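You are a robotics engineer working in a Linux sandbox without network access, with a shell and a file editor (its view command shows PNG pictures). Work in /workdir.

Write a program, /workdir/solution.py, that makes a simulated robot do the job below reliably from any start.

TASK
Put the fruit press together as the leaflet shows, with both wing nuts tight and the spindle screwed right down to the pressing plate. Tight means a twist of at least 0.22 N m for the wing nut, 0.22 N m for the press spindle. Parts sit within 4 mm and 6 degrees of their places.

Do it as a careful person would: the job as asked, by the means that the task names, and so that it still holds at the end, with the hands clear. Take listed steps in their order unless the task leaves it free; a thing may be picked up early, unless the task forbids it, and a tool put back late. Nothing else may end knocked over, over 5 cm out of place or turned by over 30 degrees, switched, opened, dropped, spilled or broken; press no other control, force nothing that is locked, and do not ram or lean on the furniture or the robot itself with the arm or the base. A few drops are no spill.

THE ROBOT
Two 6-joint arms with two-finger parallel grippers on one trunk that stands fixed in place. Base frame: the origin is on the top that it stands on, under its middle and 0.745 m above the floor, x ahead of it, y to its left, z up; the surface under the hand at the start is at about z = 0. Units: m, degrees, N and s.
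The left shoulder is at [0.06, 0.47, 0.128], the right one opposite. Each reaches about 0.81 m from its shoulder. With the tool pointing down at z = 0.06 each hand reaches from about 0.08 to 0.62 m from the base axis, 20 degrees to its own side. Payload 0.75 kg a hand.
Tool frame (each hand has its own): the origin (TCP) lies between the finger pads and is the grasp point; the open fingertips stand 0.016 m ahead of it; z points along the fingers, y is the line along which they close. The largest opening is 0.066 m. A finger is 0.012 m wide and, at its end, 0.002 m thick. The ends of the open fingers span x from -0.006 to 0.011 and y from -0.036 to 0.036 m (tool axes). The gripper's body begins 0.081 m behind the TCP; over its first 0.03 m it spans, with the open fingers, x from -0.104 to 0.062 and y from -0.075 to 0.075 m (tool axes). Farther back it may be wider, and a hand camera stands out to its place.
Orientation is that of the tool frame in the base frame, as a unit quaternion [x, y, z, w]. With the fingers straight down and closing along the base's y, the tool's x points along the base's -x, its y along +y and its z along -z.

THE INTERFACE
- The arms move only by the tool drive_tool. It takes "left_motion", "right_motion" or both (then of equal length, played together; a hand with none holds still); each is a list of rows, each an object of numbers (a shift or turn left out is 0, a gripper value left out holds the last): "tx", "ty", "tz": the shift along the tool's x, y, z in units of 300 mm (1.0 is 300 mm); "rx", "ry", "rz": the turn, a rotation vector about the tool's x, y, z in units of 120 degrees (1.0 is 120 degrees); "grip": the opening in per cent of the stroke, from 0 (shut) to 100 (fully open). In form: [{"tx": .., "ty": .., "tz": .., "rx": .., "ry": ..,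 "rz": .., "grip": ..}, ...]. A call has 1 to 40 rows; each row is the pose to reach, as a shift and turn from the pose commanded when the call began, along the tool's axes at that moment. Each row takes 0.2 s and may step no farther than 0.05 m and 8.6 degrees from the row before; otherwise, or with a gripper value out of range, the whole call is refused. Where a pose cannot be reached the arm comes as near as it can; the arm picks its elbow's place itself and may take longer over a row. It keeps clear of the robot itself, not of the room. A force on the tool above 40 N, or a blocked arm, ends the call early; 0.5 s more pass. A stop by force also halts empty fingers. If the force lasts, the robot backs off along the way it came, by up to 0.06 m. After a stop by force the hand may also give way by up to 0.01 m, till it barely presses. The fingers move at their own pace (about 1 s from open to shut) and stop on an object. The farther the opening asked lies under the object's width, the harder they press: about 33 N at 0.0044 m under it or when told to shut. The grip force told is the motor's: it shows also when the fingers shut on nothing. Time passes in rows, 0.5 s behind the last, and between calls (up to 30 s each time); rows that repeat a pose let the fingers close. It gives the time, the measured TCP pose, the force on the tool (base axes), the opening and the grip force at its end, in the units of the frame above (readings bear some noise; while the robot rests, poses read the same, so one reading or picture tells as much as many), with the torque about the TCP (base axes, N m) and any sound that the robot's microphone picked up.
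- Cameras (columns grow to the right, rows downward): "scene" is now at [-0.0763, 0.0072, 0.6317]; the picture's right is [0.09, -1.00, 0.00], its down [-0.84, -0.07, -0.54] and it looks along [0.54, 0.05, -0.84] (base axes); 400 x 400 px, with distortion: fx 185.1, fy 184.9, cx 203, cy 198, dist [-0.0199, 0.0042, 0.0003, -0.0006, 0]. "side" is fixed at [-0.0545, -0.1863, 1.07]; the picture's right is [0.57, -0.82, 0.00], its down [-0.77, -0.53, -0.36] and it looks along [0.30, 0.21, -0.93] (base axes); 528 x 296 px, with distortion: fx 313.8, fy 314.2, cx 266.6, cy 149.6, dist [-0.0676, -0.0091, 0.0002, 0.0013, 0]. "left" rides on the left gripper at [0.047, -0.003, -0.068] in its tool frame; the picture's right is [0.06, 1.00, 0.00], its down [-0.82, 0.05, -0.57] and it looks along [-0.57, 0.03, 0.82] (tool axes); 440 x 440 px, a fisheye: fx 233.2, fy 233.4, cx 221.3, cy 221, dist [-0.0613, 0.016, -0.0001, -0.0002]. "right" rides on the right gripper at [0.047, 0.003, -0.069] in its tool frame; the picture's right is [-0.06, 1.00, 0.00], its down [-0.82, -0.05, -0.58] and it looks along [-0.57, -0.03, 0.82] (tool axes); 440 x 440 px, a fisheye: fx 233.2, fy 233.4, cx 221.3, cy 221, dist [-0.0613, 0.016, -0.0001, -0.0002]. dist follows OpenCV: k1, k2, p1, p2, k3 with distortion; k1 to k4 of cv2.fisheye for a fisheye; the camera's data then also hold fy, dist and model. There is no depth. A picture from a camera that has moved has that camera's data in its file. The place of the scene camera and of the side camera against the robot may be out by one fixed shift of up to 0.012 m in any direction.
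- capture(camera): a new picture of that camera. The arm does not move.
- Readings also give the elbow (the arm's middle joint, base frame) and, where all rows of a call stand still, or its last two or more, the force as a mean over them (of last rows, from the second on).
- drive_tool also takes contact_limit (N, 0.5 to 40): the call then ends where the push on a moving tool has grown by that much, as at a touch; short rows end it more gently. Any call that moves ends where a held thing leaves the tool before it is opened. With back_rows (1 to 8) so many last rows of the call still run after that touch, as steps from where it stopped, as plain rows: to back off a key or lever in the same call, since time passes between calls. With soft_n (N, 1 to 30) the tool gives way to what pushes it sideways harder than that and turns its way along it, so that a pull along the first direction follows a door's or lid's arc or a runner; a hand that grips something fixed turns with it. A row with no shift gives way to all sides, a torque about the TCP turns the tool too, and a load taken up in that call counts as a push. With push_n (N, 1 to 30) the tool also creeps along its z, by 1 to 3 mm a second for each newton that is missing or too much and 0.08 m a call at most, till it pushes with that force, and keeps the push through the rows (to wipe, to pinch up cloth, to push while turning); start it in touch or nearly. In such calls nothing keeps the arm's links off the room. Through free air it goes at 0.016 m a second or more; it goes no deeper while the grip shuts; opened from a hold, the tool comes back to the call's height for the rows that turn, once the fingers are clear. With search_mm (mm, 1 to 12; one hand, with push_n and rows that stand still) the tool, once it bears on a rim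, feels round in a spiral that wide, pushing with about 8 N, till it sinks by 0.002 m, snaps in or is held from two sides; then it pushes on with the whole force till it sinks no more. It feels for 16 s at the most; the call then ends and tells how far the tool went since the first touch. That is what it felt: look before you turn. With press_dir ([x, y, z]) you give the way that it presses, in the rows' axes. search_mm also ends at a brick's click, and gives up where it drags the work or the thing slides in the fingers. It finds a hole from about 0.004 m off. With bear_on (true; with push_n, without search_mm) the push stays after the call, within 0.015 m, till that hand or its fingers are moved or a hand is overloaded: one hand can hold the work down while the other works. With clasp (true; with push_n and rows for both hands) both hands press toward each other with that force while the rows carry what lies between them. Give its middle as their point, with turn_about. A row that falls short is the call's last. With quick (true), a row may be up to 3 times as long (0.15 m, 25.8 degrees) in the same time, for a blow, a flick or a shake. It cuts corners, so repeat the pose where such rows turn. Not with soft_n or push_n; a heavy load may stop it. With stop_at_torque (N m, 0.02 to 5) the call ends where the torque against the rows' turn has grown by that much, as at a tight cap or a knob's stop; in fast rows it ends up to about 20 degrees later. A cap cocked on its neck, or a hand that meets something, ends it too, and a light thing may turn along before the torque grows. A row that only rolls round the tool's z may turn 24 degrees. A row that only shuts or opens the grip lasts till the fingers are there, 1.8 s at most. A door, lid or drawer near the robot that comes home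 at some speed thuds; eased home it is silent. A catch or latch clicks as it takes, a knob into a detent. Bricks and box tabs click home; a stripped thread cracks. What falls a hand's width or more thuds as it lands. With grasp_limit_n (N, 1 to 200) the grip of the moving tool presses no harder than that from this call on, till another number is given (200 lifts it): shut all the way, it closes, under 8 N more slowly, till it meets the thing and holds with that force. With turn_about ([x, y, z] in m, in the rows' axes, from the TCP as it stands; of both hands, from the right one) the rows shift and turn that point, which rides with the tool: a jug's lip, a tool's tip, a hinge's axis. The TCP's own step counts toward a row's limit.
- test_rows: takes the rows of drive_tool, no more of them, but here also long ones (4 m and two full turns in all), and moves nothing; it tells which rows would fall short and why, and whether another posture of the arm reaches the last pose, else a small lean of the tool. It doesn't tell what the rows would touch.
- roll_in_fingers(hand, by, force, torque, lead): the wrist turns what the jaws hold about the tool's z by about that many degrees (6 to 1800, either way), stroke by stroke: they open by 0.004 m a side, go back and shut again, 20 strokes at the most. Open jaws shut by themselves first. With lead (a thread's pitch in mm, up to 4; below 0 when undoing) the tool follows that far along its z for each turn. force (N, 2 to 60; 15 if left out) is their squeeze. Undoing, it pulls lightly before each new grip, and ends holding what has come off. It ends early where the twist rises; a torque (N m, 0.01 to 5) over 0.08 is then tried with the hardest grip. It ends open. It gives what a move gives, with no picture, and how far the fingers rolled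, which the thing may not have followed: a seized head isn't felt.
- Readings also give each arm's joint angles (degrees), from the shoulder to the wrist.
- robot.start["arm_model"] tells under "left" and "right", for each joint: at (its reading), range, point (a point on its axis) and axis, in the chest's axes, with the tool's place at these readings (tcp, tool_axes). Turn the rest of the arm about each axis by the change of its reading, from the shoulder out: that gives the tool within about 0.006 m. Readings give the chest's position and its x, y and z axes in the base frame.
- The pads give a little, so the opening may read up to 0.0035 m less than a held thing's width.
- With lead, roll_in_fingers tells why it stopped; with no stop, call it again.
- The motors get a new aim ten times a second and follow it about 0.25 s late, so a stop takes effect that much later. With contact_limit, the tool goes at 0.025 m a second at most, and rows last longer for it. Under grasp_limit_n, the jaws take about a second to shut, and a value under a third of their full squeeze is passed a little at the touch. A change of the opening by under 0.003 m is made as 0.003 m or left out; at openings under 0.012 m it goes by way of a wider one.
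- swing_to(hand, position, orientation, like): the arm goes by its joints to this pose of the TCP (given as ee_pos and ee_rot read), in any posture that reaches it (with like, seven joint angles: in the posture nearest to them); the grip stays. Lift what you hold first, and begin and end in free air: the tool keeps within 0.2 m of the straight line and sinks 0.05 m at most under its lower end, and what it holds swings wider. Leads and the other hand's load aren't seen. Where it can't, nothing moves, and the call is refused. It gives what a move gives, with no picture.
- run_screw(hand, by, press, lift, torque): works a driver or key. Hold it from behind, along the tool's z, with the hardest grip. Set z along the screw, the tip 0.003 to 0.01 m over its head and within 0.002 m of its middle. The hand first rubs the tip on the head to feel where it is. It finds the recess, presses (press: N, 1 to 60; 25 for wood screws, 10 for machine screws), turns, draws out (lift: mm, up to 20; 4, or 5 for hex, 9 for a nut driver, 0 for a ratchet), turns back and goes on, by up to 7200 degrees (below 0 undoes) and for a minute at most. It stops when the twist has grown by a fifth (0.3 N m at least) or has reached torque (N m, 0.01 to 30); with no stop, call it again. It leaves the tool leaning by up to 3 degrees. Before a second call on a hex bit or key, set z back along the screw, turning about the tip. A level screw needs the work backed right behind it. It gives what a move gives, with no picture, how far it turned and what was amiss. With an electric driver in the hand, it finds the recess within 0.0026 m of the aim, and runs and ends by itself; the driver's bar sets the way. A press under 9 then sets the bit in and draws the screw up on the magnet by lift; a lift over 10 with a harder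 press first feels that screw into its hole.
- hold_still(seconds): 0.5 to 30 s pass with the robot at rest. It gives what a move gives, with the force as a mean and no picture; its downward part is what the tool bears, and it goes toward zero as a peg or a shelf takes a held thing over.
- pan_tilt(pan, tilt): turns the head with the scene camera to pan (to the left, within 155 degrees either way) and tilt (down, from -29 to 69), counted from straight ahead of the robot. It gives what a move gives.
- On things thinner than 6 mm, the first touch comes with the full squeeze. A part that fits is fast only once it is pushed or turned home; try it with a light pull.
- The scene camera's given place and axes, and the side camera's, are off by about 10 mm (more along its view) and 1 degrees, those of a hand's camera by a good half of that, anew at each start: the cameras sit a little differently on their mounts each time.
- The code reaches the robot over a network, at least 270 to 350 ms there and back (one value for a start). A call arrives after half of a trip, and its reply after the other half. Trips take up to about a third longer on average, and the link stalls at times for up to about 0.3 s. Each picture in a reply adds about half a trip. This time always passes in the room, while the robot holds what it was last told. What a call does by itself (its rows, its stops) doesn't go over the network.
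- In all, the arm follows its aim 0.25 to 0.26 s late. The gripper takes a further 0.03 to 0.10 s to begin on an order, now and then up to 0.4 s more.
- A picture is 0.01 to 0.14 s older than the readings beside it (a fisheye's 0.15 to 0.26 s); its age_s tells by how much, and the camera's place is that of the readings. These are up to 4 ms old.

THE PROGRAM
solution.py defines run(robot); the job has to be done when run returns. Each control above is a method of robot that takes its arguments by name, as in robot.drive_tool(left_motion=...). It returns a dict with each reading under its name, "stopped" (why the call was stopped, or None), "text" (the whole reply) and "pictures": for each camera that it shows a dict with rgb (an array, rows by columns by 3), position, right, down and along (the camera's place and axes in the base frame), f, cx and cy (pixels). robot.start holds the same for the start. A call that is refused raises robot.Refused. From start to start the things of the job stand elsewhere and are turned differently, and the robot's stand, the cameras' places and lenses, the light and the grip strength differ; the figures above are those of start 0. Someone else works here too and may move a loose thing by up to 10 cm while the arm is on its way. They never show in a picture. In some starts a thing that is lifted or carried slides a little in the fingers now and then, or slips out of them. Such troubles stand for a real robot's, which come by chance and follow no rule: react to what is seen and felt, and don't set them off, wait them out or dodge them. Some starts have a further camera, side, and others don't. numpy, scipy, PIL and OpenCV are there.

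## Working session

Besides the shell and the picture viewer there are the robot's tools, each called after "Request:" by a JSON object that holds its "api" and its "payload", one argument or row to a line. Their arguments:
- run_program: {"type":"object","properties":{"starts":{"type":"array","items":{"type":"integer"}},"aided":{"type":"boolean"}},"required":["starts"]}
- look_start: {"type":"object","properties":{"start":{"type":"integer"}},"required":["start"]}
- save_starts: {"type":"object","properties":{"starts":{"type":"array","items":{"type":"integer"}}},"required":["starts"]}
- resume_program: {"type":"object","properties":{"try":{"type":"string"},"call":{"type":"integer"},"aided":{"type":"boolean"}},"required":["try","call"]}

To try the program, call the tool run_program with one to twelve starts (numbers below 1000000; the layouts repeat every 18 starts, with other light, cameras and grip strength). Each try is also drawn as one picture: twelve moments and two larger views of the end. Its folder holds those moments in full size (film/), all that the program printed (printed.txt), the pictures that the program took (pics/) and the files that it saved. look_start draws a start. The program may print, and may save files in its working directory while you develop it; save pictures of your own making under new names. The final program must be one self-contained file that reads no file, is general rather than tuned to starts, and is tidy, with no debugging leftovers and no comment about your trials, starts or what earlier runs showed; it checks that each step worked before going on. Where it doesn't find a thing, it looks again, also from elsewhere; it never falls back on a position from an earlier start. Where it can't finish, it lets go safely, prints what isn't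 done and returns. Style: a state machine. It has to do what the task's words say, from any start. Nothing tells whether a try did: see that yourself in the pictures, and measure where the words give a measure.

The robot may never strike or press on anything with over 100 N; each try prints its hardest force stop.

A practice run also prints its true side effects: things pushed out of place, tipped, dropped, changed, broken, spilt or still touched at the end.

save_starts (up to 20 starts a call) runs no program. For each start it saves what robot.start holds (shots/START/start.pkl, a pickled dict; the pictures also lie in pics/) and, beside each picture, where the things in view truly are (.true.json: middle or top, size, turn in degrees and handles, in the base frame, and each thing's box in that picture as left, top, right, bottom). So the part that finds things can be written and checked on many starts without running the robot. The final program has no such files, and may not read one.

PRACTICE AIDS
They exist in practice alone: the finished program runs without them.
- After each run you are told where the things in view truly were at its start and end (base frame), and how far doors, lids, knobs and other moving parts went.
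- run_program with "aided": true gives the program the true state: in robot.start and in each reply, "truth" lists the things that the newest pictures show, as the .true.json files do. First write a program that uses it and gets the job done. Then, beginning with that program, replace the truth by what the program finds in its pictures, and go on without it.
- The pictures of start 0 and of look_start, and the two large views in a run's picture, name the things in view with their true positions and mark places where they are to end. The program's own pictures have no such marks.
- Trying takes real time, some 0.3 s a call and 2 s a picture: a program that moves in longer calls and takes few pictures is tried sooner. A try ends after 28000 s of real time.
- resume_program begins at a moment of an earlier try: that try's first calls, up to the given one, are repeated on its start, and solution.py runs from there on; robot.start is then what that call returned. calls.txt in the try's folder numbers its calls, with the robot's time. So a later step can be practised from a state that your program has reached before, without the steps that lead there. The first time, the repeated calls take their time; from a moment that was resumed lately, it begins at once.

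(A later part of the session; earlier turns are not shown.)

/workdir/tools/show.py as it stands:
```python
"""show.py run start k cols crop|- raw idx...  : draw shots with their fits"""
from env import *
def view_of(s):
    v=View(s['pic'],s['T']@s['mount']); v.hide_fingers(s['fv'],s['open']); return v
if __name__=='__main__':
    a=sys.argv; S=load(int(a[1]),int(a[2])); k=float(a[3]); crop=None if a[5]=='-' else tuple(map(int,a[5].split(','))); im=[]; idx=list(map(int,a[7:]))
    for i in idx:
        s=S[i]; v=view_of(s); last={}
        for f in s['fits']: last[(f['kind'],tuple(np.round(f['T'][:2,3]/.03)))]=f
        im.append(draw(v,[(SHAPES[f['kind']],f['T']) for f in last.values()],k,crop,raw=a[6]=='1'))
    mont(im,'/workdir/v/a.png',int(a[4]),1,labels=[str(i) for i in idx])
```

View /workdir/start0/pics/000_scene.png

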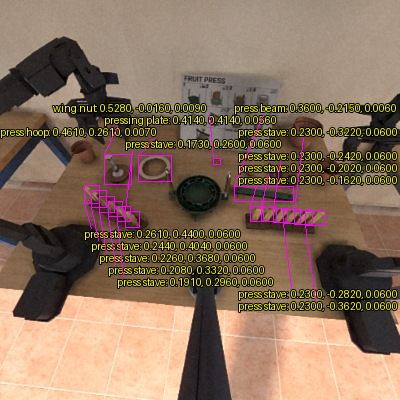

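```bash
cd /workdir && sed -n 470,600p runs/016_start14/log.txt | cut -c1-170
```

```text
  fit 127 hoop 0.59 n243 [ 0.42 -0.05 -0.19] [ 0.33  1.13 -0.03]
  lowered [-0.26 -1.42  0.5 ] tilt 1.1
  fit 128 hoop 0.66 n374 [ 0.11 -0.96 -1.36] [-0.12  0.01  0.  ]
PLACED hoop [ 0.11 -0.97 -1.36] tilt 0.1 clock 772.1
PICK hoop [380.11 299.04   5.64] cost 11.927 detours False left hold 0.0 lean 10 [ 38.26   8.28 123.1   -9.45  55.15 134.11]
  fit 129 hoop 0.66 n373 [ 0.19  0.32 -0.  ] [ 0.01 -0.    0.  ]
   settle [ 0.5  -0.56  1.05]
  gripped 15.0 33.2 [-1.5   0.76  2.04]
  fit 130 hoop 0.54 n236 [ 0.02  1.   -0.93] [0.65 1.06 0.01]
  fit 130 hoop 0.52 n238 [-0.41  0.41 -0.01] [ 0.65 -0.39 -0.08]
PUT hoop cost 29.788 spot [140. -30.   0.] [ 73.39  40.29  69.7    8.59  61.74 -49.84]
  fit 131 hoop 0.55 n251 [1.21 0.   1.28] [-1.01 -0.66  0.34]
  fit 131 hoop 0.55 n228 [1.51 0.15 0.92] [ 1.26 -0.95  0.03]
  way 1 0
   settle [-0.28  0.67  0.88]
   settle [-0.12  0.64  2.03]
   settle [ 0.74 -1.11  1.88]
  lower aim -3.0 0 [-0.49 -0.63  1.62] [-1.8, 1.8, 2.8]
  fit 132 hoop 0.54 n262 [ 0.03 -0.06  0.32] [-1.02  0.58  0.07]
  fit 132 hoop 0.54 n261 [ 0.04 -0.07  0.5 ] [-0.92  0.79  0.08]
  lowered [-0.37 -0.74  0.23] tilt 1.1
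  fit 133 hoop 0.63 n359 [-0.28 -0.48  1.06] [-0.1   0.68  0.  ]
PLACED hoop [-0.36 -0.5   1.06] tilt 0.7 clock 805.4
PICK hoop [139.72 -30.48   8.06] cost 11.927 detours False left hold 0.0 lean 10 [ 73.11  41.12  67.42   8.79  64.94 -50.12]
  fit 134 hoop 0.63 n368 [-0.31 -0.04 -0.16] [-0.01  0.02 -0.  ]
   settle [ 0.14 -0.97 -0.01]
  gripped 14.6 32.2 [ 1.91 -0.77  1.46]
  fit 135 hoop 0.45 n244 [ 1.64 -0.4  -1.05] [0.15 0.92 0.51]
  fit 135 hoop 0.46 n242 [ 2.26 -0.37 -1.34] [-0.01  1.29  0.08]
PUT hoop cost 11.931 goal [320.27  52.26 110.5 ] [ 66.19  24.58  74.84  -6.34  88.98 142.67]
  fit 136 hoop 0.58 n243 [ 0.38  0.06 -0.39] [0.11 0.89 0.15]
  fit 136 hoop 0.59 n241 [ 0.61  0.06 -0.41] [ 0.16  1.06 -0.02]
SETBACK hoop place the hoop has turned in the fingers
PUT hoop cost 29.525 spot [140. -30.   0.] [ 75.1   47.68  55.87  11.37  73.38 -76.93]
  fit 137 hoop 0.52 n241 [ 0.06 -0.01 -0.07] [ 0.05 -0.13  0.06]
  fit 137 hoop 0.51 n243 [ 0.11 -0.01 -0.07] [ 0.08 -0.12  0.02]
  way 1 0
   settle [ 0.58  0.39 -0.16]
  lower aim -3.0 0 [-0.24 -1.26  1.4 ] [-0.2, 2.1, 4.4]
  fit 138 hoop 0.57 n242 [ 0.21 -0.02 -0.13] [-0.1   0.56  0.07]
  fit 138 hoop 0.56 n241 [ 0.26 -0.02 -0.08] [-0.09  0.68  0.04]
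  lowered [ 0.1  -1.06  1.38] tilt 0.6
  fit 139 hoop 0.65 n359 [ 0.2  -1.84  0.96] [-0.12  0.47 -0.  ]
PLACED hoop [ 0.14 -1.86  0.96] tilt 0.5 clock 844.9
PICK hoop [140.2  -31.84   7.96] cost 12.517 detours False right hold 0.0 lean 10 [ 84.33  36.54  75.64 -10.3   67.33  88.26]
  fit 140 hoop 0.70 n354 [-0.69  0.55 -0.17] [-0.02 -0.01  0.  ]
   settle [ 0.06 -0.34  0.01]
  gripped 15.0 32.8 [0.15 0.59 0.7 ]
  fit 141 hoop 0.61 n241 [ 0.48  1.03 -1.16] [0.69 0.81 0.18]
  fit 141 hoop 0.57 n262 [ 0.75  0.75 -0.77] [-1.08  1.64  0.08]
PUT hoop cost 11.819 goal [320.27  52.26 110.5 ] [ 62.02  33.76  59.44  10.54  84.42 -74.33]
  fit 142 hoop 0.58 n239 [ 2.29 -0.24  1.67] [0.28 1.16 0.52]
  fit 142 hoop 0.59 n233 [ 2.85 -0.28  2.12] [0.47 1.8  0.11]
SETBACK hoop place the hoop has turned in the fingers
PUT hoop cost 25.927 spot [140. 120.   0.] [87.87 47.62 55.46  1.6  65.06 -3.62]
  fit 143 hoop 0.58 n233 [ 0.08 -0.    0.25] [0.03 0.33 0.03]
  fit 143 hoop 0.58 n233 [ 0.1  -0.    0.31] [0.08 0.42 0.02]
  way 1 0
   settle [-0.76  0.26 -0.15]
   settle [ 1.26 -0.49 -0.56]
   settle [-1.86 -0.06 -0.36]
  lower aim -3.0 0 [-0.58  1.9   2.33] [-0.1, 2.8, 8.4]
  fit 144 hoop 0.60 n222 [ 0.21  0.26 -0.13] [1.19 1.95 0.02]
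  fit 144 hoop 0.61 n220 [ 0.32  0.27 -0.11] [ 1.19  2.18 -0.05]
  way 1 0
   settle [-0.5  -0.28  1.25]
  lower aim -3.0 0 [0.39 1.52 2.31] [0.4, 2.0, 7.5]
  fit 145 hoop 0.60 n224 [ 0.15 -0.01  0.02] [-0.22  1.53  0.04]
  fit 145 hoop 0.60 n223 [ 0.21 -0.    0.04] [-0.21  1.69 -0.  ]
  way 1 0
   settle [-0.87  0.82  1.35]
   settle [ 0.66 -0.52  0.95]
   settle [0.51 0.52 0.65]
  lower aim -3.0 0 [-0.74  1.03  2.14] [-0.5, -3.9, 5.2]
  fit 146 hoop 0.57 n223 [0.16 0.02 0.06] [0.15 1.24 0.  ]
  fit 146 hoop 0.57 n223 [0.25 0.03 0.08] [ 0.16  1.38 -0.06]
  way 1 0
   settle [ 1.17 -1.46 -3.23]
   settle [-0.6  -1.47 -0.8 ]
   settle [0.75 1.32 1.13]
  lower aim -3.0 0 [0.25 2.27 2.24] [0.2, -8.7, 1.9]
  fit 147 hoop 0.59 n222 [ 0.06 -0.01 -0.  ] [ 0.11  1.41 -0.04]
  fit 147 hoop 0.59 n221 [0.09 0.01 0.03] [ 0.12  1.55 -0.06]
  way 1 0
   settle [0.37 0.08 0.92]
  lower aim -3.0 0 [-0.71  0.9   2.71] [0.4, 0.4, 3.2]
  fit 148 hoop 0.58 n217 [0.03 0.04 0.11] [ 0.14  1.28 -0.05]
  fit 148 hoop 0.58 n219 [0.06 0.04 0.14] [ 0.15  1.4  -0.06]
  way 1 0
   settle [ 1.94 -0.38  0.25]
   settle [-0.46 -0.3  -1.49]
   settle [-0.48  0.33  0.82]
  lower aim -3.0 0 [-0.17  0.97  2.83] [0.6, -3.9, 3.6]
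  fit 149 hoop 0.58 n217 [-0.07  0.01  0.06] [ 0.12  1.35 -0.06]
  fit 149 hoop 0.58 n217 [-0.04  0.02  0.1 ] [ 0.14  1.47 -0.07]
  way 1 0
   settle [ 0.49 -0.49  0.09]
  lower aim -3.0 0 [-0.78  1.35  1.99] [-1.0, 0.0, 2.6]
  fit 150 hoop 0.63 n217 [-0.04  0.03  0.08] [ 0.29  1.25 -0.07]
  fit 150 hoop 0.59 n244 [ 0.38 -0.33  1.13] [-1.89  2.6   0.22]
  lowered [-0.72  1.11  2.36] tilt 0.7
  fit 151 hoop 0.58 n213 [0.08 0.   0.01] [ 0.02  0.27 -0.04]
  fit 151 hoop 0.58 n214 [0.1  0.01 0.01] [ 0.02  0.29 -0.06]
  way 1 0
   settle [-0.24  0.36 -1.62]
  lower aim -3.0 0 [-0.63  2.06  2.88] [-1.1, -5.6, 1.0]
SETBACK hoop place the hoop does not go in
PUT hoop cost 25.927 spot [140. 120.   0.] [86.89 40.22 71.4   5.77 46.2  -7.15]
  fit 152 hoop 0.56 n213 [-0.18  0.06  0.1 ] [ 0.19  1.11 -0.1 ]
  fit 152 hoop 0.52 n245 [ 0.69 -0.52  1.83] [-1.74  3.29  0.2 ]
  way 1 0
   settle [ 0.11 -0.37 -2.24]
   settle [ 0.44 -0.57 -1.86]
   settle [-1.59 -0.44  0.12]
  lower aim -3.0 0 [-0.5   1.66  2.29] [-0.2, -8.3, 3.0]
  fit 153 hoop 0.59 n212 [-0.13  0.04  0.08] [ 0.11  1.45 -0.05]
  fit 153 hoop 0.59 n212 [-0.1   0.03  0.09] [ 0.12  1.56 -0.04]
  way 1 0
   settle [ 0.87 -0.18  1.11]
   settle [0.01 0.13 1.25]
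  lower aim -3.0 0 [-0.4   1.87  2.2 ] [0.4, 1.7, 5.3]
  fit 154 hoop 0.58 n214 [-0.09 -0.01  0.11] [-0.06  1.65 -0.04]
  fit 154 hoop 0.58 n213 [-0.03 -0.01  0.11] [-0.04  1.77 -0.06]
  way 1 0
   settle [-0.47  0.5   0.49]
  lower aim -3.0 0 [-1.36  3.48  2.05] [0.0, 1.4, 2.3]
  fit 155 hoop 0.58 n212 [-0.01  0.02  0.1 ] [ 0.17  1.69 -0.03]
  fit 155 hoop 0.54 n234 [ 0.47 -0.22  0.59] [-0.95  2.74  0.09]
  way 1 0
   settle [-0.47 -0.2  -2.74]
   settle [ 0.66 -0.91 -3.06]
```

```bash
cd /workdir && python tools/show.py 16 14 1.3 3 - 0 129 130 136 142 144 150
```

```text
(no output)
```

View /workdir/v/a.png

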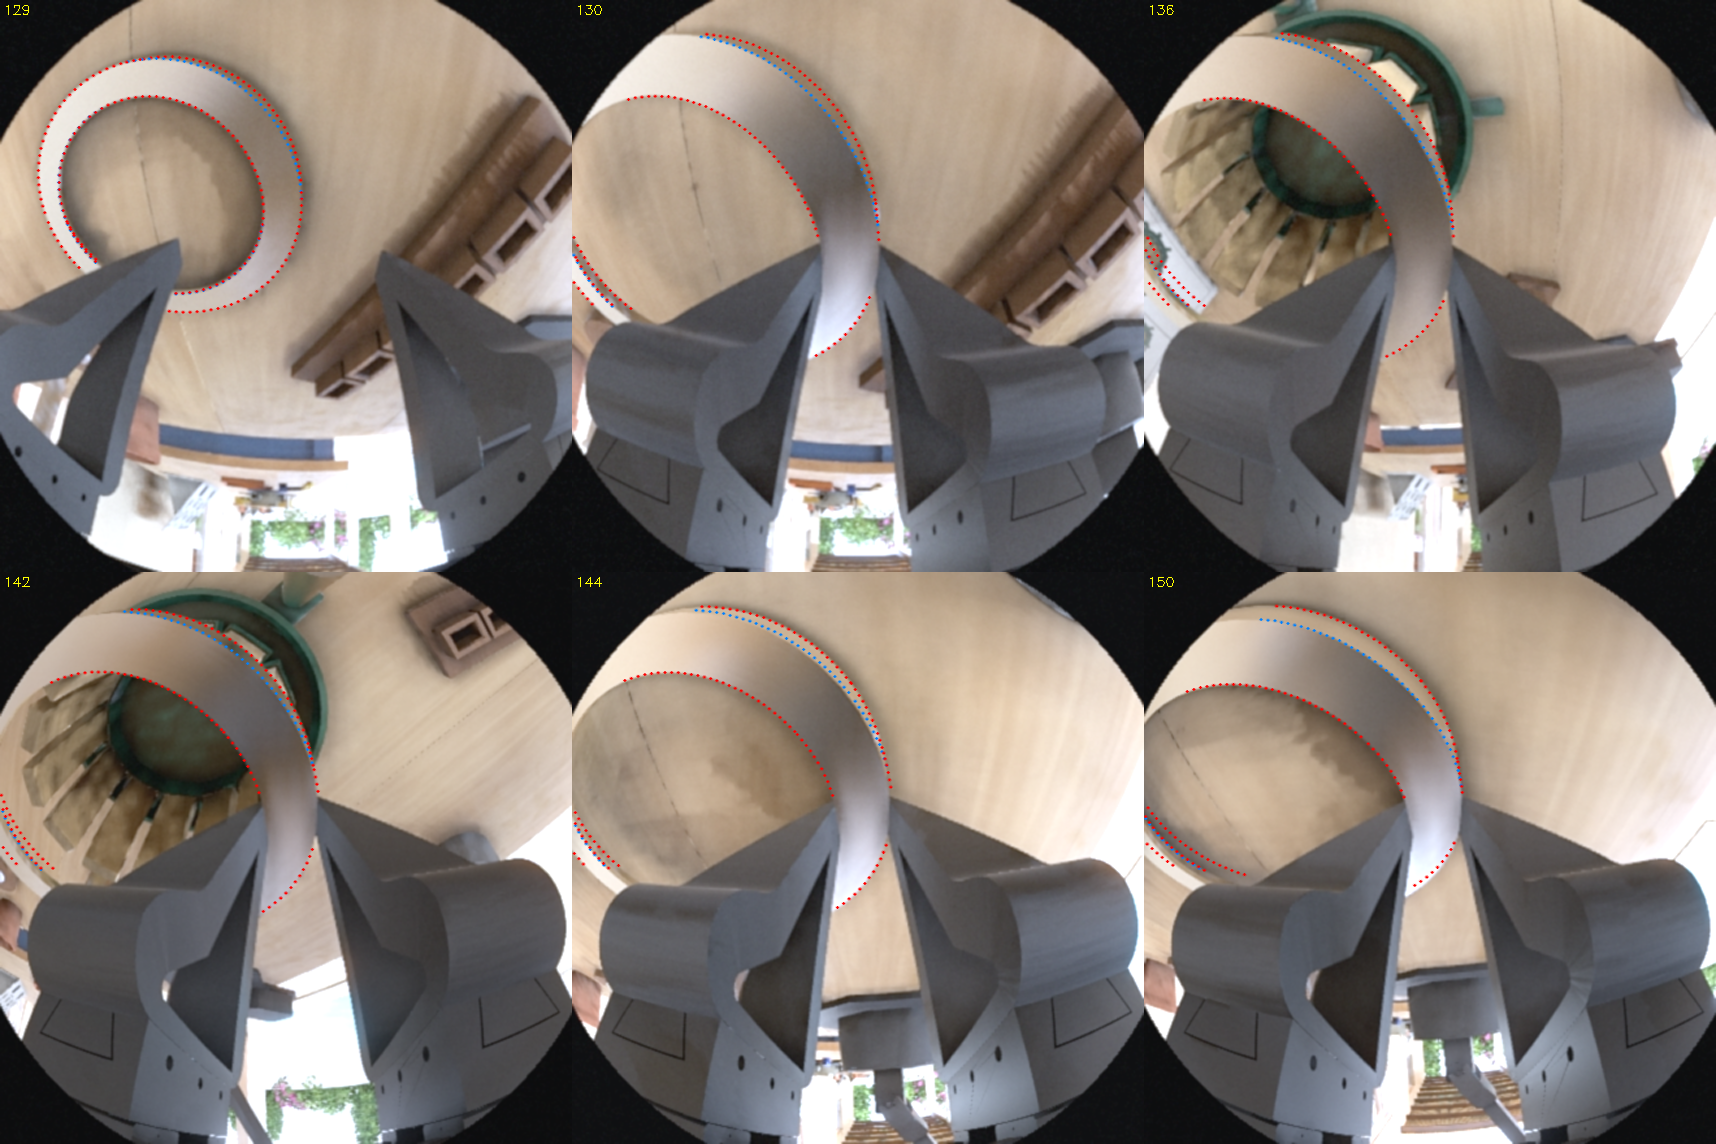

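```bash
cd /workdir && grep -H "left the tool" runs/*/log.txt | grep STOP | cut -c1-200; echo; grep -H TEXT runs/016*/log.txt | cut -c1-200 | sed 's/runs\///' | head -40; for d in runs/014* runs/015*; do echo $d $(grep -c "^PICK" $d/log.txt) $(grep -c "PICK stave" $d/log.txt); done
```

```text
runs/014_start4/log.txt:STOP stopped in row 6 (left hand): the held thing left the tool; the commanded pose is now the measured one [512.4  160.63 213.37] 0.0
runs/015_start4/log.txt:STOP stopped in row 6 (left hand): the held thing left the tool; the commanded pose is now the measured one [516.56 160.32 208.53] 0.0 -0.02
runs/016_start10/log.txt:STOP stopped in row 1 (left hand): the held thing left the tool; the commanded pose is now the measured one [313.82  55.78 186.89] 0.026 0.04
runs/016_start14/log.txt:STOP stopped in row 4 (left hand): the held thing left the tool; the commanded pose is now the measured one [434.01 265.71  50.99] 0.0 0.02
runs/016_start17/log.txt:STOP stopped in row 4 (right hand): the held thing left the tool; the commanded pose is now the measured one [ 361.16 -379.55   50.09] 0.0 -0.01
runs/016_start7/log.txt:STOP stopped in row 4 (right hand): the held thing left the tool; the commanded pose is now the measured one [ 358.77 -380.11  208.  ] 0.0 -0.01

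016_start10/log.txt:TEXT 853 stopped in row 1 (left hand): the held thing left the tool; the commanded pose is now the measured one
016_start14/log.txt:TEXT 800 stopped in row 4 (left hand): the held thing left the tool; the commanded pose is now the measured one
016_start17/log.txt:TEXT 117 stopped in row 4 (right hand): the held thing left the tool; the commanded pose is now the measured one
016_start19/log.txt:TEXT 101 heard: thud
016_start19/log.txt:TEXT 167 heard: thud
016_start19/log.txt:TEXT 184 heard: thud
016_start19/log.txt:TEXT 223 heard: thud
016_start19/log.txt:TEXT 240 heard: thud
016_start19/log.txt:TEXT 348 heard: thud
016_start19/log.txt:TEXT 366 heard: thud
016_start19/log.txt:TEXT 384 heard: thud
016_start19/log.txt:TEXT 403 heard: thud
016_start20/log.txt:TEXT 104 heard: thud
016_start20/log.txt:TEXT 178 heard: thud
016_start20/log.txt:TEXT 195 heard: thud
016_start20/log.txt:TEXT 243 heard: thud
016_start20/log.txt:TEXT 260 heard: thud
016_start20/log.txt:TEXT 301 heard: thud
016_start20/log.txt:TEXT 318 heard: thud
016_start20/log.txt:TEXT 338 heard: thud
016_start20/log.txt:TEXT 357 heard: thud
016_start20/log.txt:TEXT 393 heard: thud
016_start20/log.txt:TEXT 412 heard: thud
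016_start21/log.txt:TEXT 163 heard: thud
016_start21/log.txt:TEXT 237 heard: thud
016_start21/log.txt:TEXT 278 heard: thud
016_start21/log.txt:TEXT 295 heard: thud
016_start21/log.txt:TEXT 331 heard: thud
016_start21/log.txt:TEXT 367 heard: thud
016_start7/log.txt:TEXT 671 stopped in row 4 (right hand): the held thing left the tool; the commanded pose is now the measured one
runs/014_start0 9 9
runs/014_start15 4 4
runs/014_start3 18 18
runs/014_start4 21 13
runs/014_start5 0 0
runs/014_start9 9 9
runs/015_start4 10 0
```

```bash
cd /workdir && sed -n 418,505p runs/016_start7/log.txt | cut -c1-170
```

```text
  lowered [-2.17 -0.11  0.56] tilt 1.0
  fit 116 hoop 0.68 n336 [-3.11 -0.11 -0.59] [0.12 0.21 0.  ]
PLACED hoop [-3.14 -0.1  -0.59] tilt 0.2 clock 779.6
PICK hoop [466.89 269.89   6.41] cost 11.927 detours False left hold 0.0 lean 10 [  23.13   39.86   69.96   10.42   71.91 -100.25]
  fit 117 hoop 0.10 n335 [ 0.4   0.86 -0.03] [ 0.   -0.02  0.  ]
SETBACK hoop pick the hoop is not where it was
  search 118 hoop 0.529 [472.89 197.89]
  fit 118 hoop 0.66 n210 [-4.09  3.78 -0.14] [ 0.02 -0.01 -0.  ]
  search 119 hoop 0.338 [462.79 201.66]
  fit 119 hoop 0.72 n261 [ 5.22 -0.23 -0.23] [ 0.02  0.01 -0.  ]
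LOCATED hoop [468.02 201.43   6.77] yaw -0 moved 68.5
PICK hoop [468.02 201.43   6.77] cost 12.78 detours False left hold 0.0 lean 10 [ 33.41  21.9  101.5  -11.28  52.65  69.96]
  fit 120 hoop 0.70 n363 [-0.25  0.37  0.2 ] [-0.11 -0.04 -0.  ]
   settle [ 0.63 -0.19 -0.19]
  gripped 15.2 33.2 [-0.47  0.84  0.28]
  fit 121 hoop 0.57 n218 [-0.21  1.31 -0.34] [ 0.43  0.66 -0.08]
  fit 121 hoop 0.56 n218 [-0.24  1.31 -0.39] [ 0.42  0.7  -0.05]
PUT hoop cost 11.547 goal [314.7   50.09 110.5 ] [ 50.59  25.4   73.19   4.16  71.32 -25.31]
  fit 122 hoop 0.59 n219 [-0.07  0.17 -0.14] [ 0.02  0.25 -0.05]
  fit 122 hoop 0.59 n217 [-0.08  0.17 -0.18] [ 0.01  0.28 -0.04]
  way 1 0
  fit 122 base 0.51 n186 [ 0.52 -1.01  0.27] [-0.01  0.    0.07]
   settle [-1.15 -0.66 -0.45]
   settle [0.61 0.44 0.14]
  lower aim 5.0 0 [0.93 0.28 6.66] [-0.2, -0.1, 0.0]
  lower aim -3.0 0 [ 0.57 -1.32 -0.36] [2.1, -0.7, 1.9]
  fit 123 hoop 0.62 n213 [-0.06 -0.2   0.27] [-1.46  0.97  0.06]
  fit 123 hoop 0.60 n198 [-0.04  0.01 -0.05] [ 0.61  1.22 -0.02]
  lowered [ 0.76 -1.4  -2.19] tilt 1.8
  fit 124 hoop 0.59 n343 [-0.36 -1.14 -0.29] [ 0.11 -0.07 -0.  ]
PLACED hoop [-0.36 -1.12 -0.29] tilt 0.1 clock 821.4
CHECKPOINT pressing_plate call 471 clock 821.4
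PICK plate [496.35 442.09  56.02] cost 0.0 detours False left hold 0.0 lean 25 [  -7.35   19.31   89.16   25.56   76.37 -104.54]
  fit 125 plate 0.59 n211 [-1.18 -0.7   0.23] [ 0.16  0.01 -0.  ]
   settle [-0.49  0.88 -0.09]
  gripped 24.4 33.3 [-1.16  0.2   0.68]
  fit 126 plate 0.60 n233 [-0.06  0.25 -0.2 ] [-0.1   0.47  0.03]
  fit 126 plate 0.60 n233 [-0.06  0.23 -0.23] [-0.12  0.47  0.02]
PUT plate cost 0.0 goal [314.91  49.68  26.  ] [ 52.78  14.4   91.63  18.76  54.34 -45.35]
  fit 127 plate 0.64 n231 [-0.08  0.06  0.12] [0.05 0.03 0.  ]
  fit 127 plate 0.64 n232 [-0.07  0.08  0.12] [0.06 0.03 0.01]
  way 1 0
  fit 127 base 0.43 n39 [-0.16 -0.3   0.02] [-0.    0.   -0.01]
   settle [-1.06 -0.61  0.52]
   settle [1.01 0.16 1.44]
   settle [-0.71 -2.04 -1.25]
  lower aim 93.0 0 [ 1.25 -0.29 94.02] [-0.4, -1.6, 0.7]
   settle [-0.03  1.33 -1.83]
   settle [-0.62  0.05 -0.45]
  lower aim -3.0 0 [ 1.09 -2.02  0.12] [2.3, -0.8, 5.2]
  fit 128 plate 0.65 n171 [ 0.12 -0.04 -0.29] [0.45 1.23 0.01]
  fit 128 plate 0.65 n172 [ 0.15 -0.07 -0.36] [0.42 1.24 0.01]
  lowered [0.3  0.5  0.37] tilt 0.9
  fit 129 plate 0.65 n149 [ 0.27 -0.06  0.74] [ 0.33  0.03 -0.  ]
PLACED pressing plate [0.24 0.27 0.74] tilt 0.3 clock 859.4
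CHECKPOINT beam call 495 clock 859.4
PICK beam [ 329.94 -212.58    5.86] cost 0.089 detours False right hold 0.0 lean 30 [ 30.09   9.59 127.49  46.81  36.65 -97.25]
  fit 130 beam 0.69 n40 [-0.92 -0.06 -0.11] [-0.07 -0.    0.21]
   settle [-0.35 -0.76 -0.41]
  gripped 29.6 33.2 [-2.   -0.85  0.13]
  fit 131 beam 0.66 n43 [-0.11 -0.49  0.06] [ 0.07 -0.33  0.18]
  fit 131 beam 0.66 n43 [-0.18 -0.51  0.18] [ 0.07 -0.35  0.22]
PUT beam cost 0.0 goal [314.85  49.56 150.  ] [ 58.74  27.9   65.92  17.33  61.09 -37.11]
  fit 132 beam 0.62 n45 [-0.02 -0.07  0.05] [0.02 0.07 0.17]
  fit 132 beam 0.63 n44 [-0.14 -0.06  0.31] [-0.01  0.03  0.18]
  way 1 0
  fit 132 base 0.24 n44 [ 0.5  -0.22 -0.02] [-0.   -0.    0.06]
SETBACK beam place the base is not where it was
  search 133 base 0.032 [448.85 193.48]
  search 133 base 0.036 [313.85  55.48]
  search 133 base 0.017 [394.85 187.48]
  search 134 base 0.012 [ 451.85 -100.52]
  search 134 base 0.045 [ 451.85 -100.52]
  search 134 base 0.025 [ 451.85 -100.52]
  search 135 base 0.201 [308.  52.]
  search 135 base 0.273 [323.  55.]
  fit 135 base 0.47 n174 [-7.49 -3.83 -0.31] [-0.03 -0.01  0.32]
  search 135 base 0.179 [326.  52.]
  search 136 base -0.067 [308.51  48.1 ]
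  search 136 base 0.074 [308.51  51.1 ]
  search 136 base -0.067 [308.51  51.1 ]
  search 137 base 0.174 [311.  52.]
  search 137 base 0.228 [308.  52.]
  search 137 base 0.177 [305.  52.]
  search 138 base 0.111 [320.  55.]
  search 138 base 0.126 [320.  55.]
  search 138 base 0.104 [320.  55.]
  search 139 base 0.214 [320.  55.]
```

```bash
cd /workdir && grep -n -E "spindle|SURVEY (block|nut)|LOCATED block" runs/016_start10/log.txt | cut -c1-150 | awk 'NR<14 || NR>70'; echo; sed -n 826,892p runs/016_start13/log.txt | cut -c1-150
```

```text
12:SURVEY block [ 464. -400.] 0.0
13:SURVEY nut [ 536. -200.] 0.0
14:SURVEY nut [ 444. -264.] 0.0
42:LOCATED block [ 439.02 -409.27   17.09] yaw -0 moved 5.5
49:  search 19 spindle 0.213 [248.51 -46.06]
50:  search 20 spindle 0.205 [245.51 -37.06]
51:  search 21 spindle 0.179 [ 332. -136.]
52:  search 22 spindle 0.192 [251. -49.]
53:  search 23 spindle 0.307 [ 617. -265.]
55:  search 24 spindle 0.294 [ 620. -271.]
57:  search 25 spindle 0.157 [350. 214.]
58:  search 26 spindle 0.329 [344. 178.]
60:  search 27 spindle 0.307 [383. 139.]
153:LOCATED spindle [ 646.73 -383.03    8.82] yaw 5 moved 65.2
958:CHECKPOINT spindle call 1009 clock 1906.2
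959:PICK spindle [ 646.73 -383.03    8.82] cost 30.982 detours True right hold 4.4 lean 102 [  3.46  61.17  30.46  17.17  88.68 -92.25]
960:  fit 272 spindle 0.62 n90 [6.63 1.1  0.59] [1.69 0.65 1.07]
961:SETBACK spindle pick out of reach
962:PICK spindle [ 653.35 -381.93    9.42] cost inf detours True left hold 9.4 lean -120 [58.64   nan   nan   nan   nan   nan]
963:SETBACK spindle pick no way to take the spindle
964:PICK spindle [ 653.35 -381.93    9.42] cost inf detours True left hold 9.4 lean -120 [58.64   nan   nan   nan   nan   nan]
965:SETBACK spindle pick no way to take the spindle
966:PICK spindle [ 653.35 -381.93    9.42] cost inf detours True left hold 9.4 lean -120 [58.64   nan   nan   nan   nan   nan]
967:SETBACK spindle pick no way to take the spindle
968:PICK spindle [ 653.35 -381.93    9.42] cost inf detours True left hold 9.4 lean -120 [58.64   nan   nan   nan   nan   nan]
969:SETBACK spindle pick no way to take the spindle
970:PICK spindle [ 653.35 -381.93    9.42] cost inf detours True left hold 9.4 lean -120 [58.64   nan   nan   nan   nan   nan]
971:SETBACK spindle pick no way to take the spindle
972:PICK spindle [ 653.35 -381.93    9.42] cost inf detours True left hold 9.4 lean -120 [58.64   nan   nan   nan   nan   nan]
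973:SETBACK spindle pick no way to take the spindle
974:PICK spindle [ 653.35 -381.93    9.42] cost inf detours True left hold 9.4 lean -120 [58.64   nan   nan   nan   nan   nan]
975:SETBACK spindle pick no way to take the spindle
976:FINISH ['spindle'] setbacks 15 clock 1932.1

  turned 18.1 twist 0.49 dz 0.2 open 26.8 [0.7, -0.1, 5.2]
  fit 204 nut 0.58 n138 [-0.22  0.22 -0.33] [-0.08 -0.06 -0.44]
TIGHT second wing nut [323.05 -53.78 162.7 ]
CHECKPOINT spindle call 870 clock 1653.1
PICK spindle [ 544.1  -348.26    8.89] cost 1.357 detours False right hold 1.4 lean 60 [ 25.66  34.59  83.79 -28.36  63.15 -80.43]
  fit 205 spindle 0.63 n84 [ 0.47 -0.13  0.96] [ 0.07  0.56 -0.85]
   settle [ 0.08 -0.34  0.76]
  gripped 16.6 29.8 [-0.46 -0.25  0.65]
SETBACK spindle pick missed the spindle
  search 206 spindle 1.0 [ 547.57 -354.39]
  match 0.646
  fit 206 spindle 0.59 n62 [-0.01  0.33 -0.  ] [-0.66  0.75 -0.96]
LOCATED spindle [ 546.31 -348.58    8.89] yaw 29 moved 2.0
PICK spindle [ 546.31 -348.58    8.89] cost 2.623 detours False right hold 1.4 lean 60 [ 25.76  35.53  82.29 -28.71  64.61 -80.42]
  fit 207 spindle 0.63 n90 [-0.64  0.99  1.  ] [ 0.22  1.04 -0.54]
   settle [0.42 1.46 0.12]
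   settle [ 1.4  -0.15  0.39]
  gripped 10.6 29.9 [ 2.3  -1.19 -0.09]
  fit 208 spindle 0.27 n43 [-0.01 -1.04 -0.01] [ 0.84  0.   -1.81]
  fit 208 spindle 0.27 n43 [-0.01 -1.04 -0.01] [ 0.84  0.   -1.81]
PUT spindle cost 0.0 goal [323.3   51.94 149.3 ] [ 81.13  37.47  57.1  -60.37  80.54  89.89]
  fit 209 spindle 0.29 n46 [-0.03  0.29 -0.02] [ 0.64 -0.   -2.82]
  fit 209 spindle 0.29 n46 [-0.03  0.29 -0.02] [ 0.64 -0.   -2.82]
  way 1 0
  fit 209 beam 0.63 n32 [ 1.49 -0.54  0.06] [-0.02  0.01  0.06]
   settle [-0.53  0.25  1.15]
  lower aim 6.7 0 [ 1.07  0.98 12.26] [-0.3, -0.3, 4.0]
  lower aim 6.7 0.001 [ 1.36  1.31 12.28] [0.6, -8.5, 0.2]
  fit 210 spindle 0.26 n44 [-0.02  0.08 -0.01] [ 0.57 -0.   -2.43]
  fit 210 spindle 0.26 n44 [-0.02  0.08 -0.01] [ 0.57 -0.   -2.43]
  way 1 0
  fit 210 beam 0.60 n31 [ 1.03  0.34 -0.02] [ 0.    0.   -0.01]
   settle [-1.38 -0.52 -2.94]
   settle [-0.03 -0.89 -2.03]
   settle [ 0.49 -0.06  1.21]
  lower aim 6.7 0 [ 0.83  0.52 12.56] [-1.3, 2.3, 5.3]
  lower aim 6.7 0.001 [ 0.94  0.26 12.58] [-1.0, -5.0, 1.8]
  fit 211 spindle 0.32 n49 [-0.02  1.22 -0.02] [ 1.27  0.   -6.6 ]
  fit 211 spindle 0.32 n49 [-0.02  1.22 -0.02] [ 1.27  0.   -6.6 ]
  way 1 0
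  fit 211 beam 0.63 n31 [ 0.78  0.08 -0.04] [0.   0.   0.06]
   settle [ 1.56 -0.98  1.68]
   settle [-1.23  0.66 -0.48]
   settle [ 0.58  0.36 -0.63]
  lower aim 6.7 0 [ 0.48  0.5  13.01] [-1.0, 1.5, 4.8]
  lower aim 6.7 0.001 [ 1.33  0.38 12.93] [-0.2, -8.4, 0.0]
  fit 212 spindle 0.35 n49 [-0.02  0.55 -0.02] [-0.11  0.   -0.69]
  fit 212 spindle 0.35 n49 [-0.02  0.55 -0.02] [-0.11  0.   -0.69]
  way 1 0
  fit 212 beam 0.63 n35 [ 0.32  0.07 -0.02] [-0.    0.    0.01]
   settle [-1.02 -0.07 -2.58]
   settle [ 0.4  -0.27 -1.55]
  lower aim 6.7 0 [ 2.38  0.89 12.23] [-1.0, 1.5, 6.6]
  lower aim 6.7 0.001 [ 1.06 -2.05  5.64] [-0.3, -9.6, -1.9]
  lower aim -3.0 0 [ 1.48 -1.85 -0.12] [-0.3, -0.3, 4.6]
  fit 213 spindle 0.36 n38 [-0.02 -0.09 -0.01] [-0.06 -0.   -0.09]
  fit 213 spindle 0.36 n38 [-0.02 -0.09 -0.01] [-0.06 -0.   -0.09]
  lowered [ 1.48 -1.98 -0.11] tilt 0.4
  fit 214 spindle 0.24 n78 [-0.12  0.16 -0.21] [-1.8  -0.49 -1.03]
  fit 215 spindle 0.29 n85 [ 2.64 -1.74  2.98] [ 2.65  2.92 -2.26]
  fit 216 spindle 0.25 n84 [ 0.34  0.91 -3.25] [-1.08  1.97 -6.12]
  fit 217 spindle 0.25 n70 [-1.72 -1.42 -1.04] [-0.16 -2.22  4.77]
SETBACK spindle place the spindle has not stayed
  search 218 spindle 0.173 [189.73 -77.1 ]
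  search 219 spindle 0.239 [465.73  90.9 ]
  search 220 spindle 0.155 [248.  25.]
  search 221 spindle 0.158 [257.  52.]
```

```bash
cd /workdir && python tools/show.py 16 13 1.3 3 - 0 205 207 208 211 214 215
```

```text
(no output)
```

View /workdir/v/a.png

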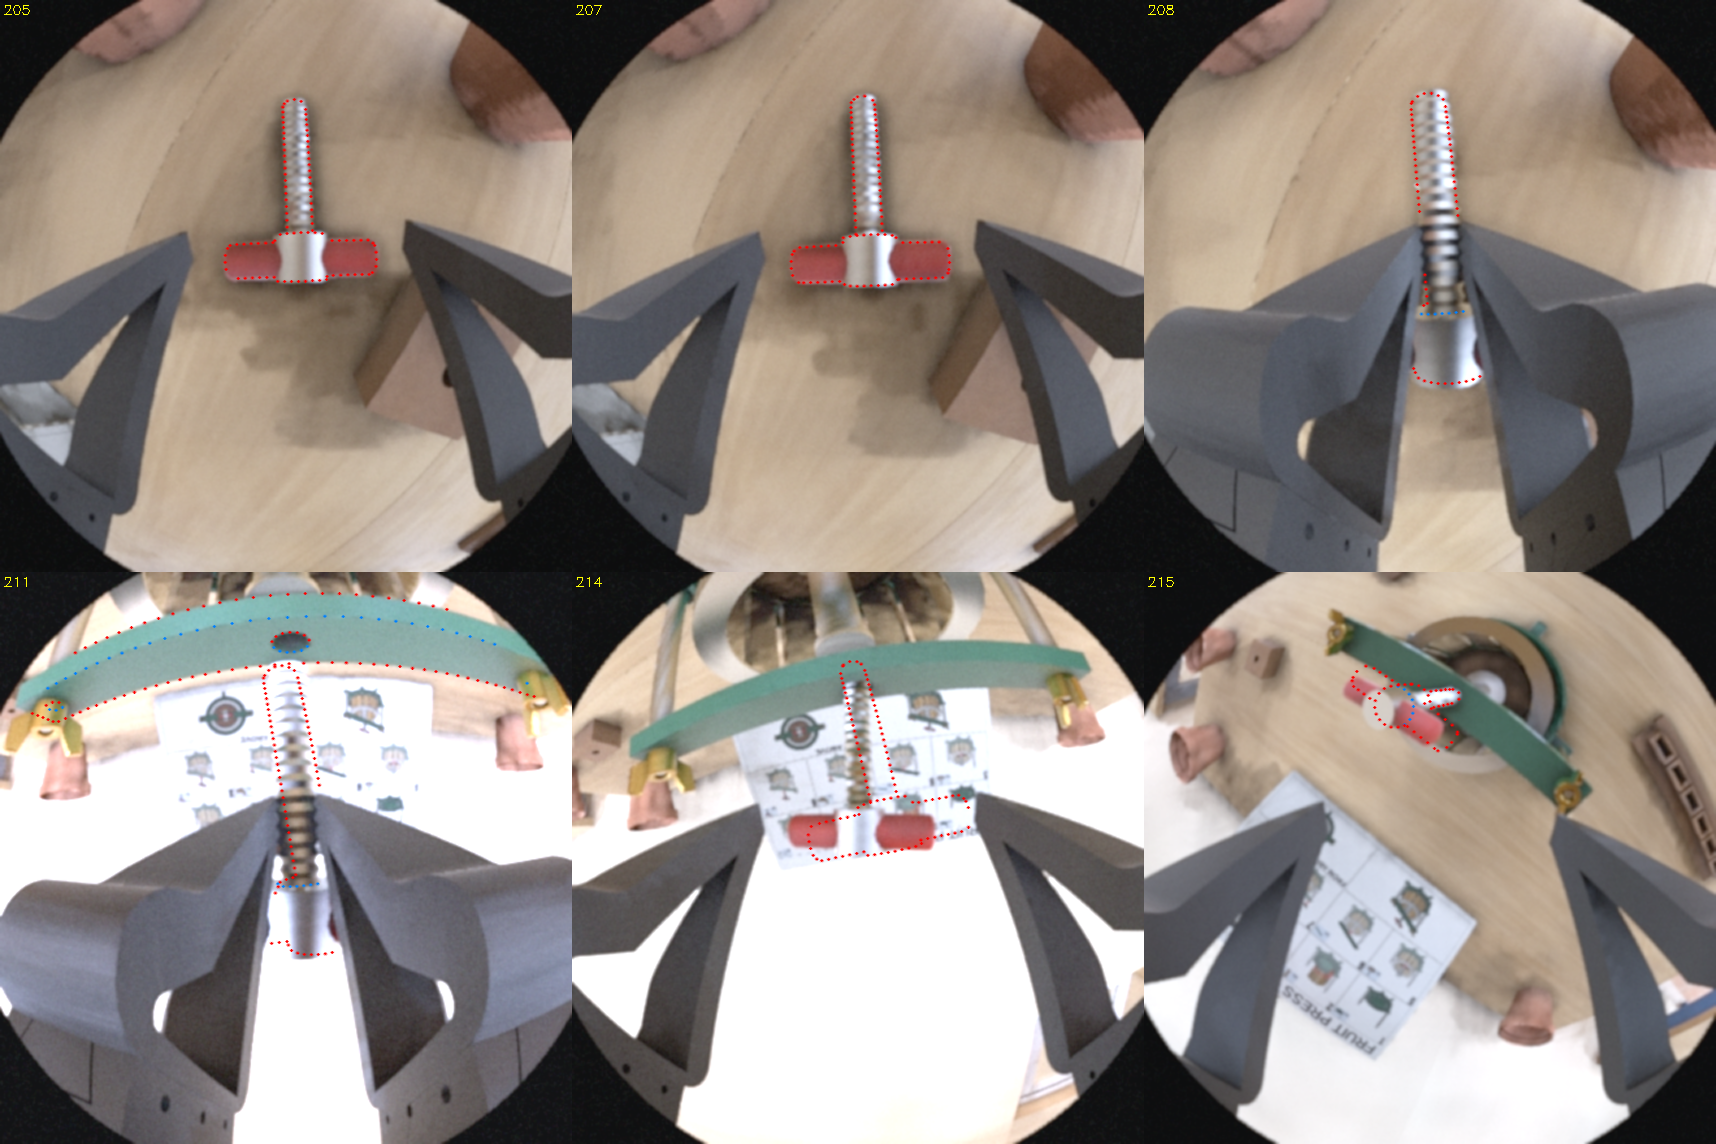

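```bash
cd /workdir && for s in 11 12 16 17; do echo == $s; awk '/CHECKPOINT spindle call/{f=1} /CHECKPOINT spindle_wind/{f=0} f' runs/016_start$s/log.txt | grep -v -E "settle|way|search|match" | cut -c1-140 | uniq; done
```

```text
== 11
CHECKPOINT spindle call 987 clock 1726.4
PICK spindle [ 623.2  -336.8     8.88] cost 5.946 detours False right hold 4.0 lean -90 [  9.8   43.66  65.05   3.34  51.68 159.78]
  fit 228 spindle 0.62 n75 [-1.24 -0.36  0.75] [-3.33 -0.41 -0.09]
  gripped 15.2 26.1 [ 1.16  0.49 -0.15]
  fit 229 spindle 0.50 n53 [-0.05  0.92 -0.03] [ 1.95 -0.    0.9 ]
PUT spindle cost 2.102 goal [318.51 -44.14 149.3 ] [ 35.07  35.23  78.69  85.3  105.72 -25.23]
  fit 230 spindle 0.51 n55 [-0.04  0.33 -0.01] [0.32 0.01 0.7 ]
  fit 230 beam 0.64 n1 [ 1.29  0.03 -0.01] [0.   0.   0.05]
  lower aim 6.7 0 [-0.46 -0.28  7.12] [1.7, 0.0, 1.8]
  lower aim -3.0 0 [ 0.69 -0.35  0.69] [1.3, 1.9, 4.2]
  fit 231 spindle 0.35 n60 [-0.04  0.11 -0.04] [ 0.01 -0.02  0.37]
  lowered [ 0.46 -0.74  0.66] tilt 0.4
  fit 232 spindle 0.66 n77 [0.92 0.21 0.45] [ 1.12  0.22 -0.81]
PLACED spindle [0.76 1.05 0.45] tilt 1.1 clock 1767.1
== 12
CHECKPOINT spindle call 832 clock 1618.2
PICK spindle [ 431.23 -406.32    8.75] cost 5.652 detours False right hold 4.0 lean -90 [ 17.85  13.64 117.7  -24.41  55.25 -75.76]
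  fit 187 spindle 0.66 n76 [-0.88 -2.2   0.07] [-0.04  1.01 -0.2 ]
  gripped 14.8 33.4 [-0.13  0.44  0.06]
  fit 188 spindle 0.49 n48 [-0.01  0.37  0.02] [0.92 0.02 0.23]
PUT spindle cost 1.801 goal [319.8  -52.16 149.3 ] [ 34.16  33.44  80.77  84.16 104.64 -25.19]
  fit 189 spindle 0.57 n47 [0.01 0.34 0.04] [0.73 0.02 0.27]
  fit 189 beam 0.48 n6 [ 0.3  -0.63 -0.02] [ 0.   -0.    0.26]
  lower aim 6.7 0 [ 0.18  0.69 10.7 ] [0.4, -1.8, 6.5]
  lower aim 6.7 0.001 [ 0.09 -0.03  5.65] [3.6, 1.4, -2.5]
  lower aim -3.0 0 [-0.16  1.15  0.95] [1.1, -2.2, 4.1]
  fit 190 spindle 0.38 n46 [-0.    0.24  0.01] [-0.09  0.    0.53]
  lowered [-0.71  0.69  1.  ] tilt 0.5
  fit 191 spindle 0.68 n73 [ 0.41  0.21 -0.36] [0.58 0.73 0.47]
PLACED spindle [-0.14  0.65 -0.36] tilt 0.9 clock 1658.0
== 16
CHECKPOINT spindle call 711 clock 1367.4
PICK spindle [ 579.33 -266.75    8.87] cost 1.777 detours False right hold 1.4 lean 60 [  25.65   31.32   89.94  -17.4    36.37 -144.38]
  fit 163 spindle 0.61 n86 [0.51 0.09 0.76] [-0.14  0.72 -0.23]
  gripped 14.0 33.4 [ 1.56  0.35 -0.42]
SETBACK spindle pick missed the spindle
  fit 164 spindle 0.64 n60 [-0.32 -0.05 -0.04] [1.23 0.03 1.09]
LOCATED spindle [ 580.31 -268.63    8.85] yaw 91 moved 2.2
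PICK spindle [ 580.31 -268.63    8.85] cost 2.844 detours False right hold 1.4 lean 60 [  24.99   31.17   90.17  -15.56   35.7  -144.99]
  fit 165 spindle 0.63 n83 [-0.38  0.74  0.62] [ 0.49 -0.05  0.56]
  gripped 16.3 33.0 [ 0.18  0.43 -0.22]
SETBACK spindle pick missed the spindle
  fit 166 spindle 0.66 n60 [-0.01  0.81 -0.01] [1.04 0.11 2.26]
LOCATED spindle [ 580.69 -269.      8.89] yaw 92 moved 1.5
PICK spindle [ 580.69 -269.      8.89] cost 5.691 detours False right hold 1.4 lean 60 [  24.75   31.14   90.19  -14.84   35.56 -146.94]
  fit 167 spindle 0.63 n83 [0.01 0.51 0.7 ] [0.88 0.23 0.49]
  gripped 15.0 32.5 [ 0.96  0.64 -0.54]
SETBACK spindle pick missed the spindle
  fit 168 spindle 0.65 n60 [-0.32  0.53 -0.01] [ 1.22 -0.24  3.1 ]
LOCATED spindle [ 581.17 -269.89    8.88] yaw 93 moved 1.6
PICK spindle [ 581.17 -269.89    8.88] cost 6.732 detours False right hold 0.3 lean 53 [  24.95   30.87   93.99  -24.88   26.08 -138.17]
  fit 169 spindle 0.62 n85 [-0.24  0.63  0.69] [0.46 0.4  0.4 ]
  gripped 10.6 32.6 [ 1.02 -0.06 -0.35]
  fit 170 spindle 0.49 n46 [-0.02  0.11 -0.04] [ 0.49 -0.01 -1.75]
PUT spindle cost 0.0 goal [263.76  51.46 149.3 ] [ 82.12  18.35  86.52 -53.86  50.72  80.18]
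  fit 171 spindle 0.52 n46 [ 0.01  0.4  -0.02] [-0.91 -0.    2.34]
  fit 171 beam 0.65 n39 [1.75 0.07 0.06] [-0.   -0.   -0.08]
  lower aim 6.7 0 [ 0.51  0.57 12.21] [-2.2, 0.3, 3.7]
  lower aim 6.7 0.001 [-0.14 -0.28  6.49] [0.4, -5.2, -1.6]
  lower aim -3.0 0 [-0.24  0.82  1.  ] [-2.6, -0.7, 5.2]
  fit 172 spindle 0.59 n35 [-0.02 -0.54 -0.03] [ 0.32 -0.   -0.59]
  lowered [ 0.24 -0.04  1.03] tilt 0.6
  fit 173 spindle 0.62 n79 [ 0.01 -0.81  0.58] [-0.   -0.36 -2.87]
PLACED spindle [ 0.28 -0.82  0.58] tilt 0.4 clock 1449.0
== 17
CHECKPOINT spindle call 609 clock 1311.4
PICK spindle [ 531.   -381.37    8.81] cost 5.809 detours False right hold 4.0 lean 90 [ 11.35  36.32  75.83  -1.99  64.27 120.67]
  fit 130 spindle 0.65 n71 [ 1.79 -0.06  0.03] [-0.59  0.29 -0.14]
  gripped 14.8 32.7 [ 1.87  0.65 -0.16]
  fit 131 spindle 0.54 n46 [0.05 0.65 0.05] [-0.96  0.03  0.01]
PUT spindle cost 1.571 goal [321.68 -53.89 150.8 ] [ 32.57  29.97  85.25  83.45 101.4  -25.78]
  fit 132 spindle 0.62 n47 [0.03 0.07 0.02] [0.28 0.01 0.25]
  fit 132 beam 0.53 n4 [ 0.15 -0.01 -0.  ] [0.   0.   0.37]
  lower aim 6.7 0 [0.15 0.27 5.53] [1.0, 0.5, 0.8]
  lower aim -3.0 0 [1.39 0.62 0.1 ] [4.5, 1.3, 4.2]
  fit 133 spindle 0.66 n44 [-0.   -0.22 -0.01] [-0.08 -0.01  0.43]
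  lowered [ 0.93  0.28 -0.3 ] tilt 0.4
  fit 134 spindle 0.70 n72 [ 1.28  0.06 -0.12] [ 0.1   0.47 -0.17]
PLACED spindle [ 0.92  0.14 -0.12] tilt 0.5 clock 1346.8
```

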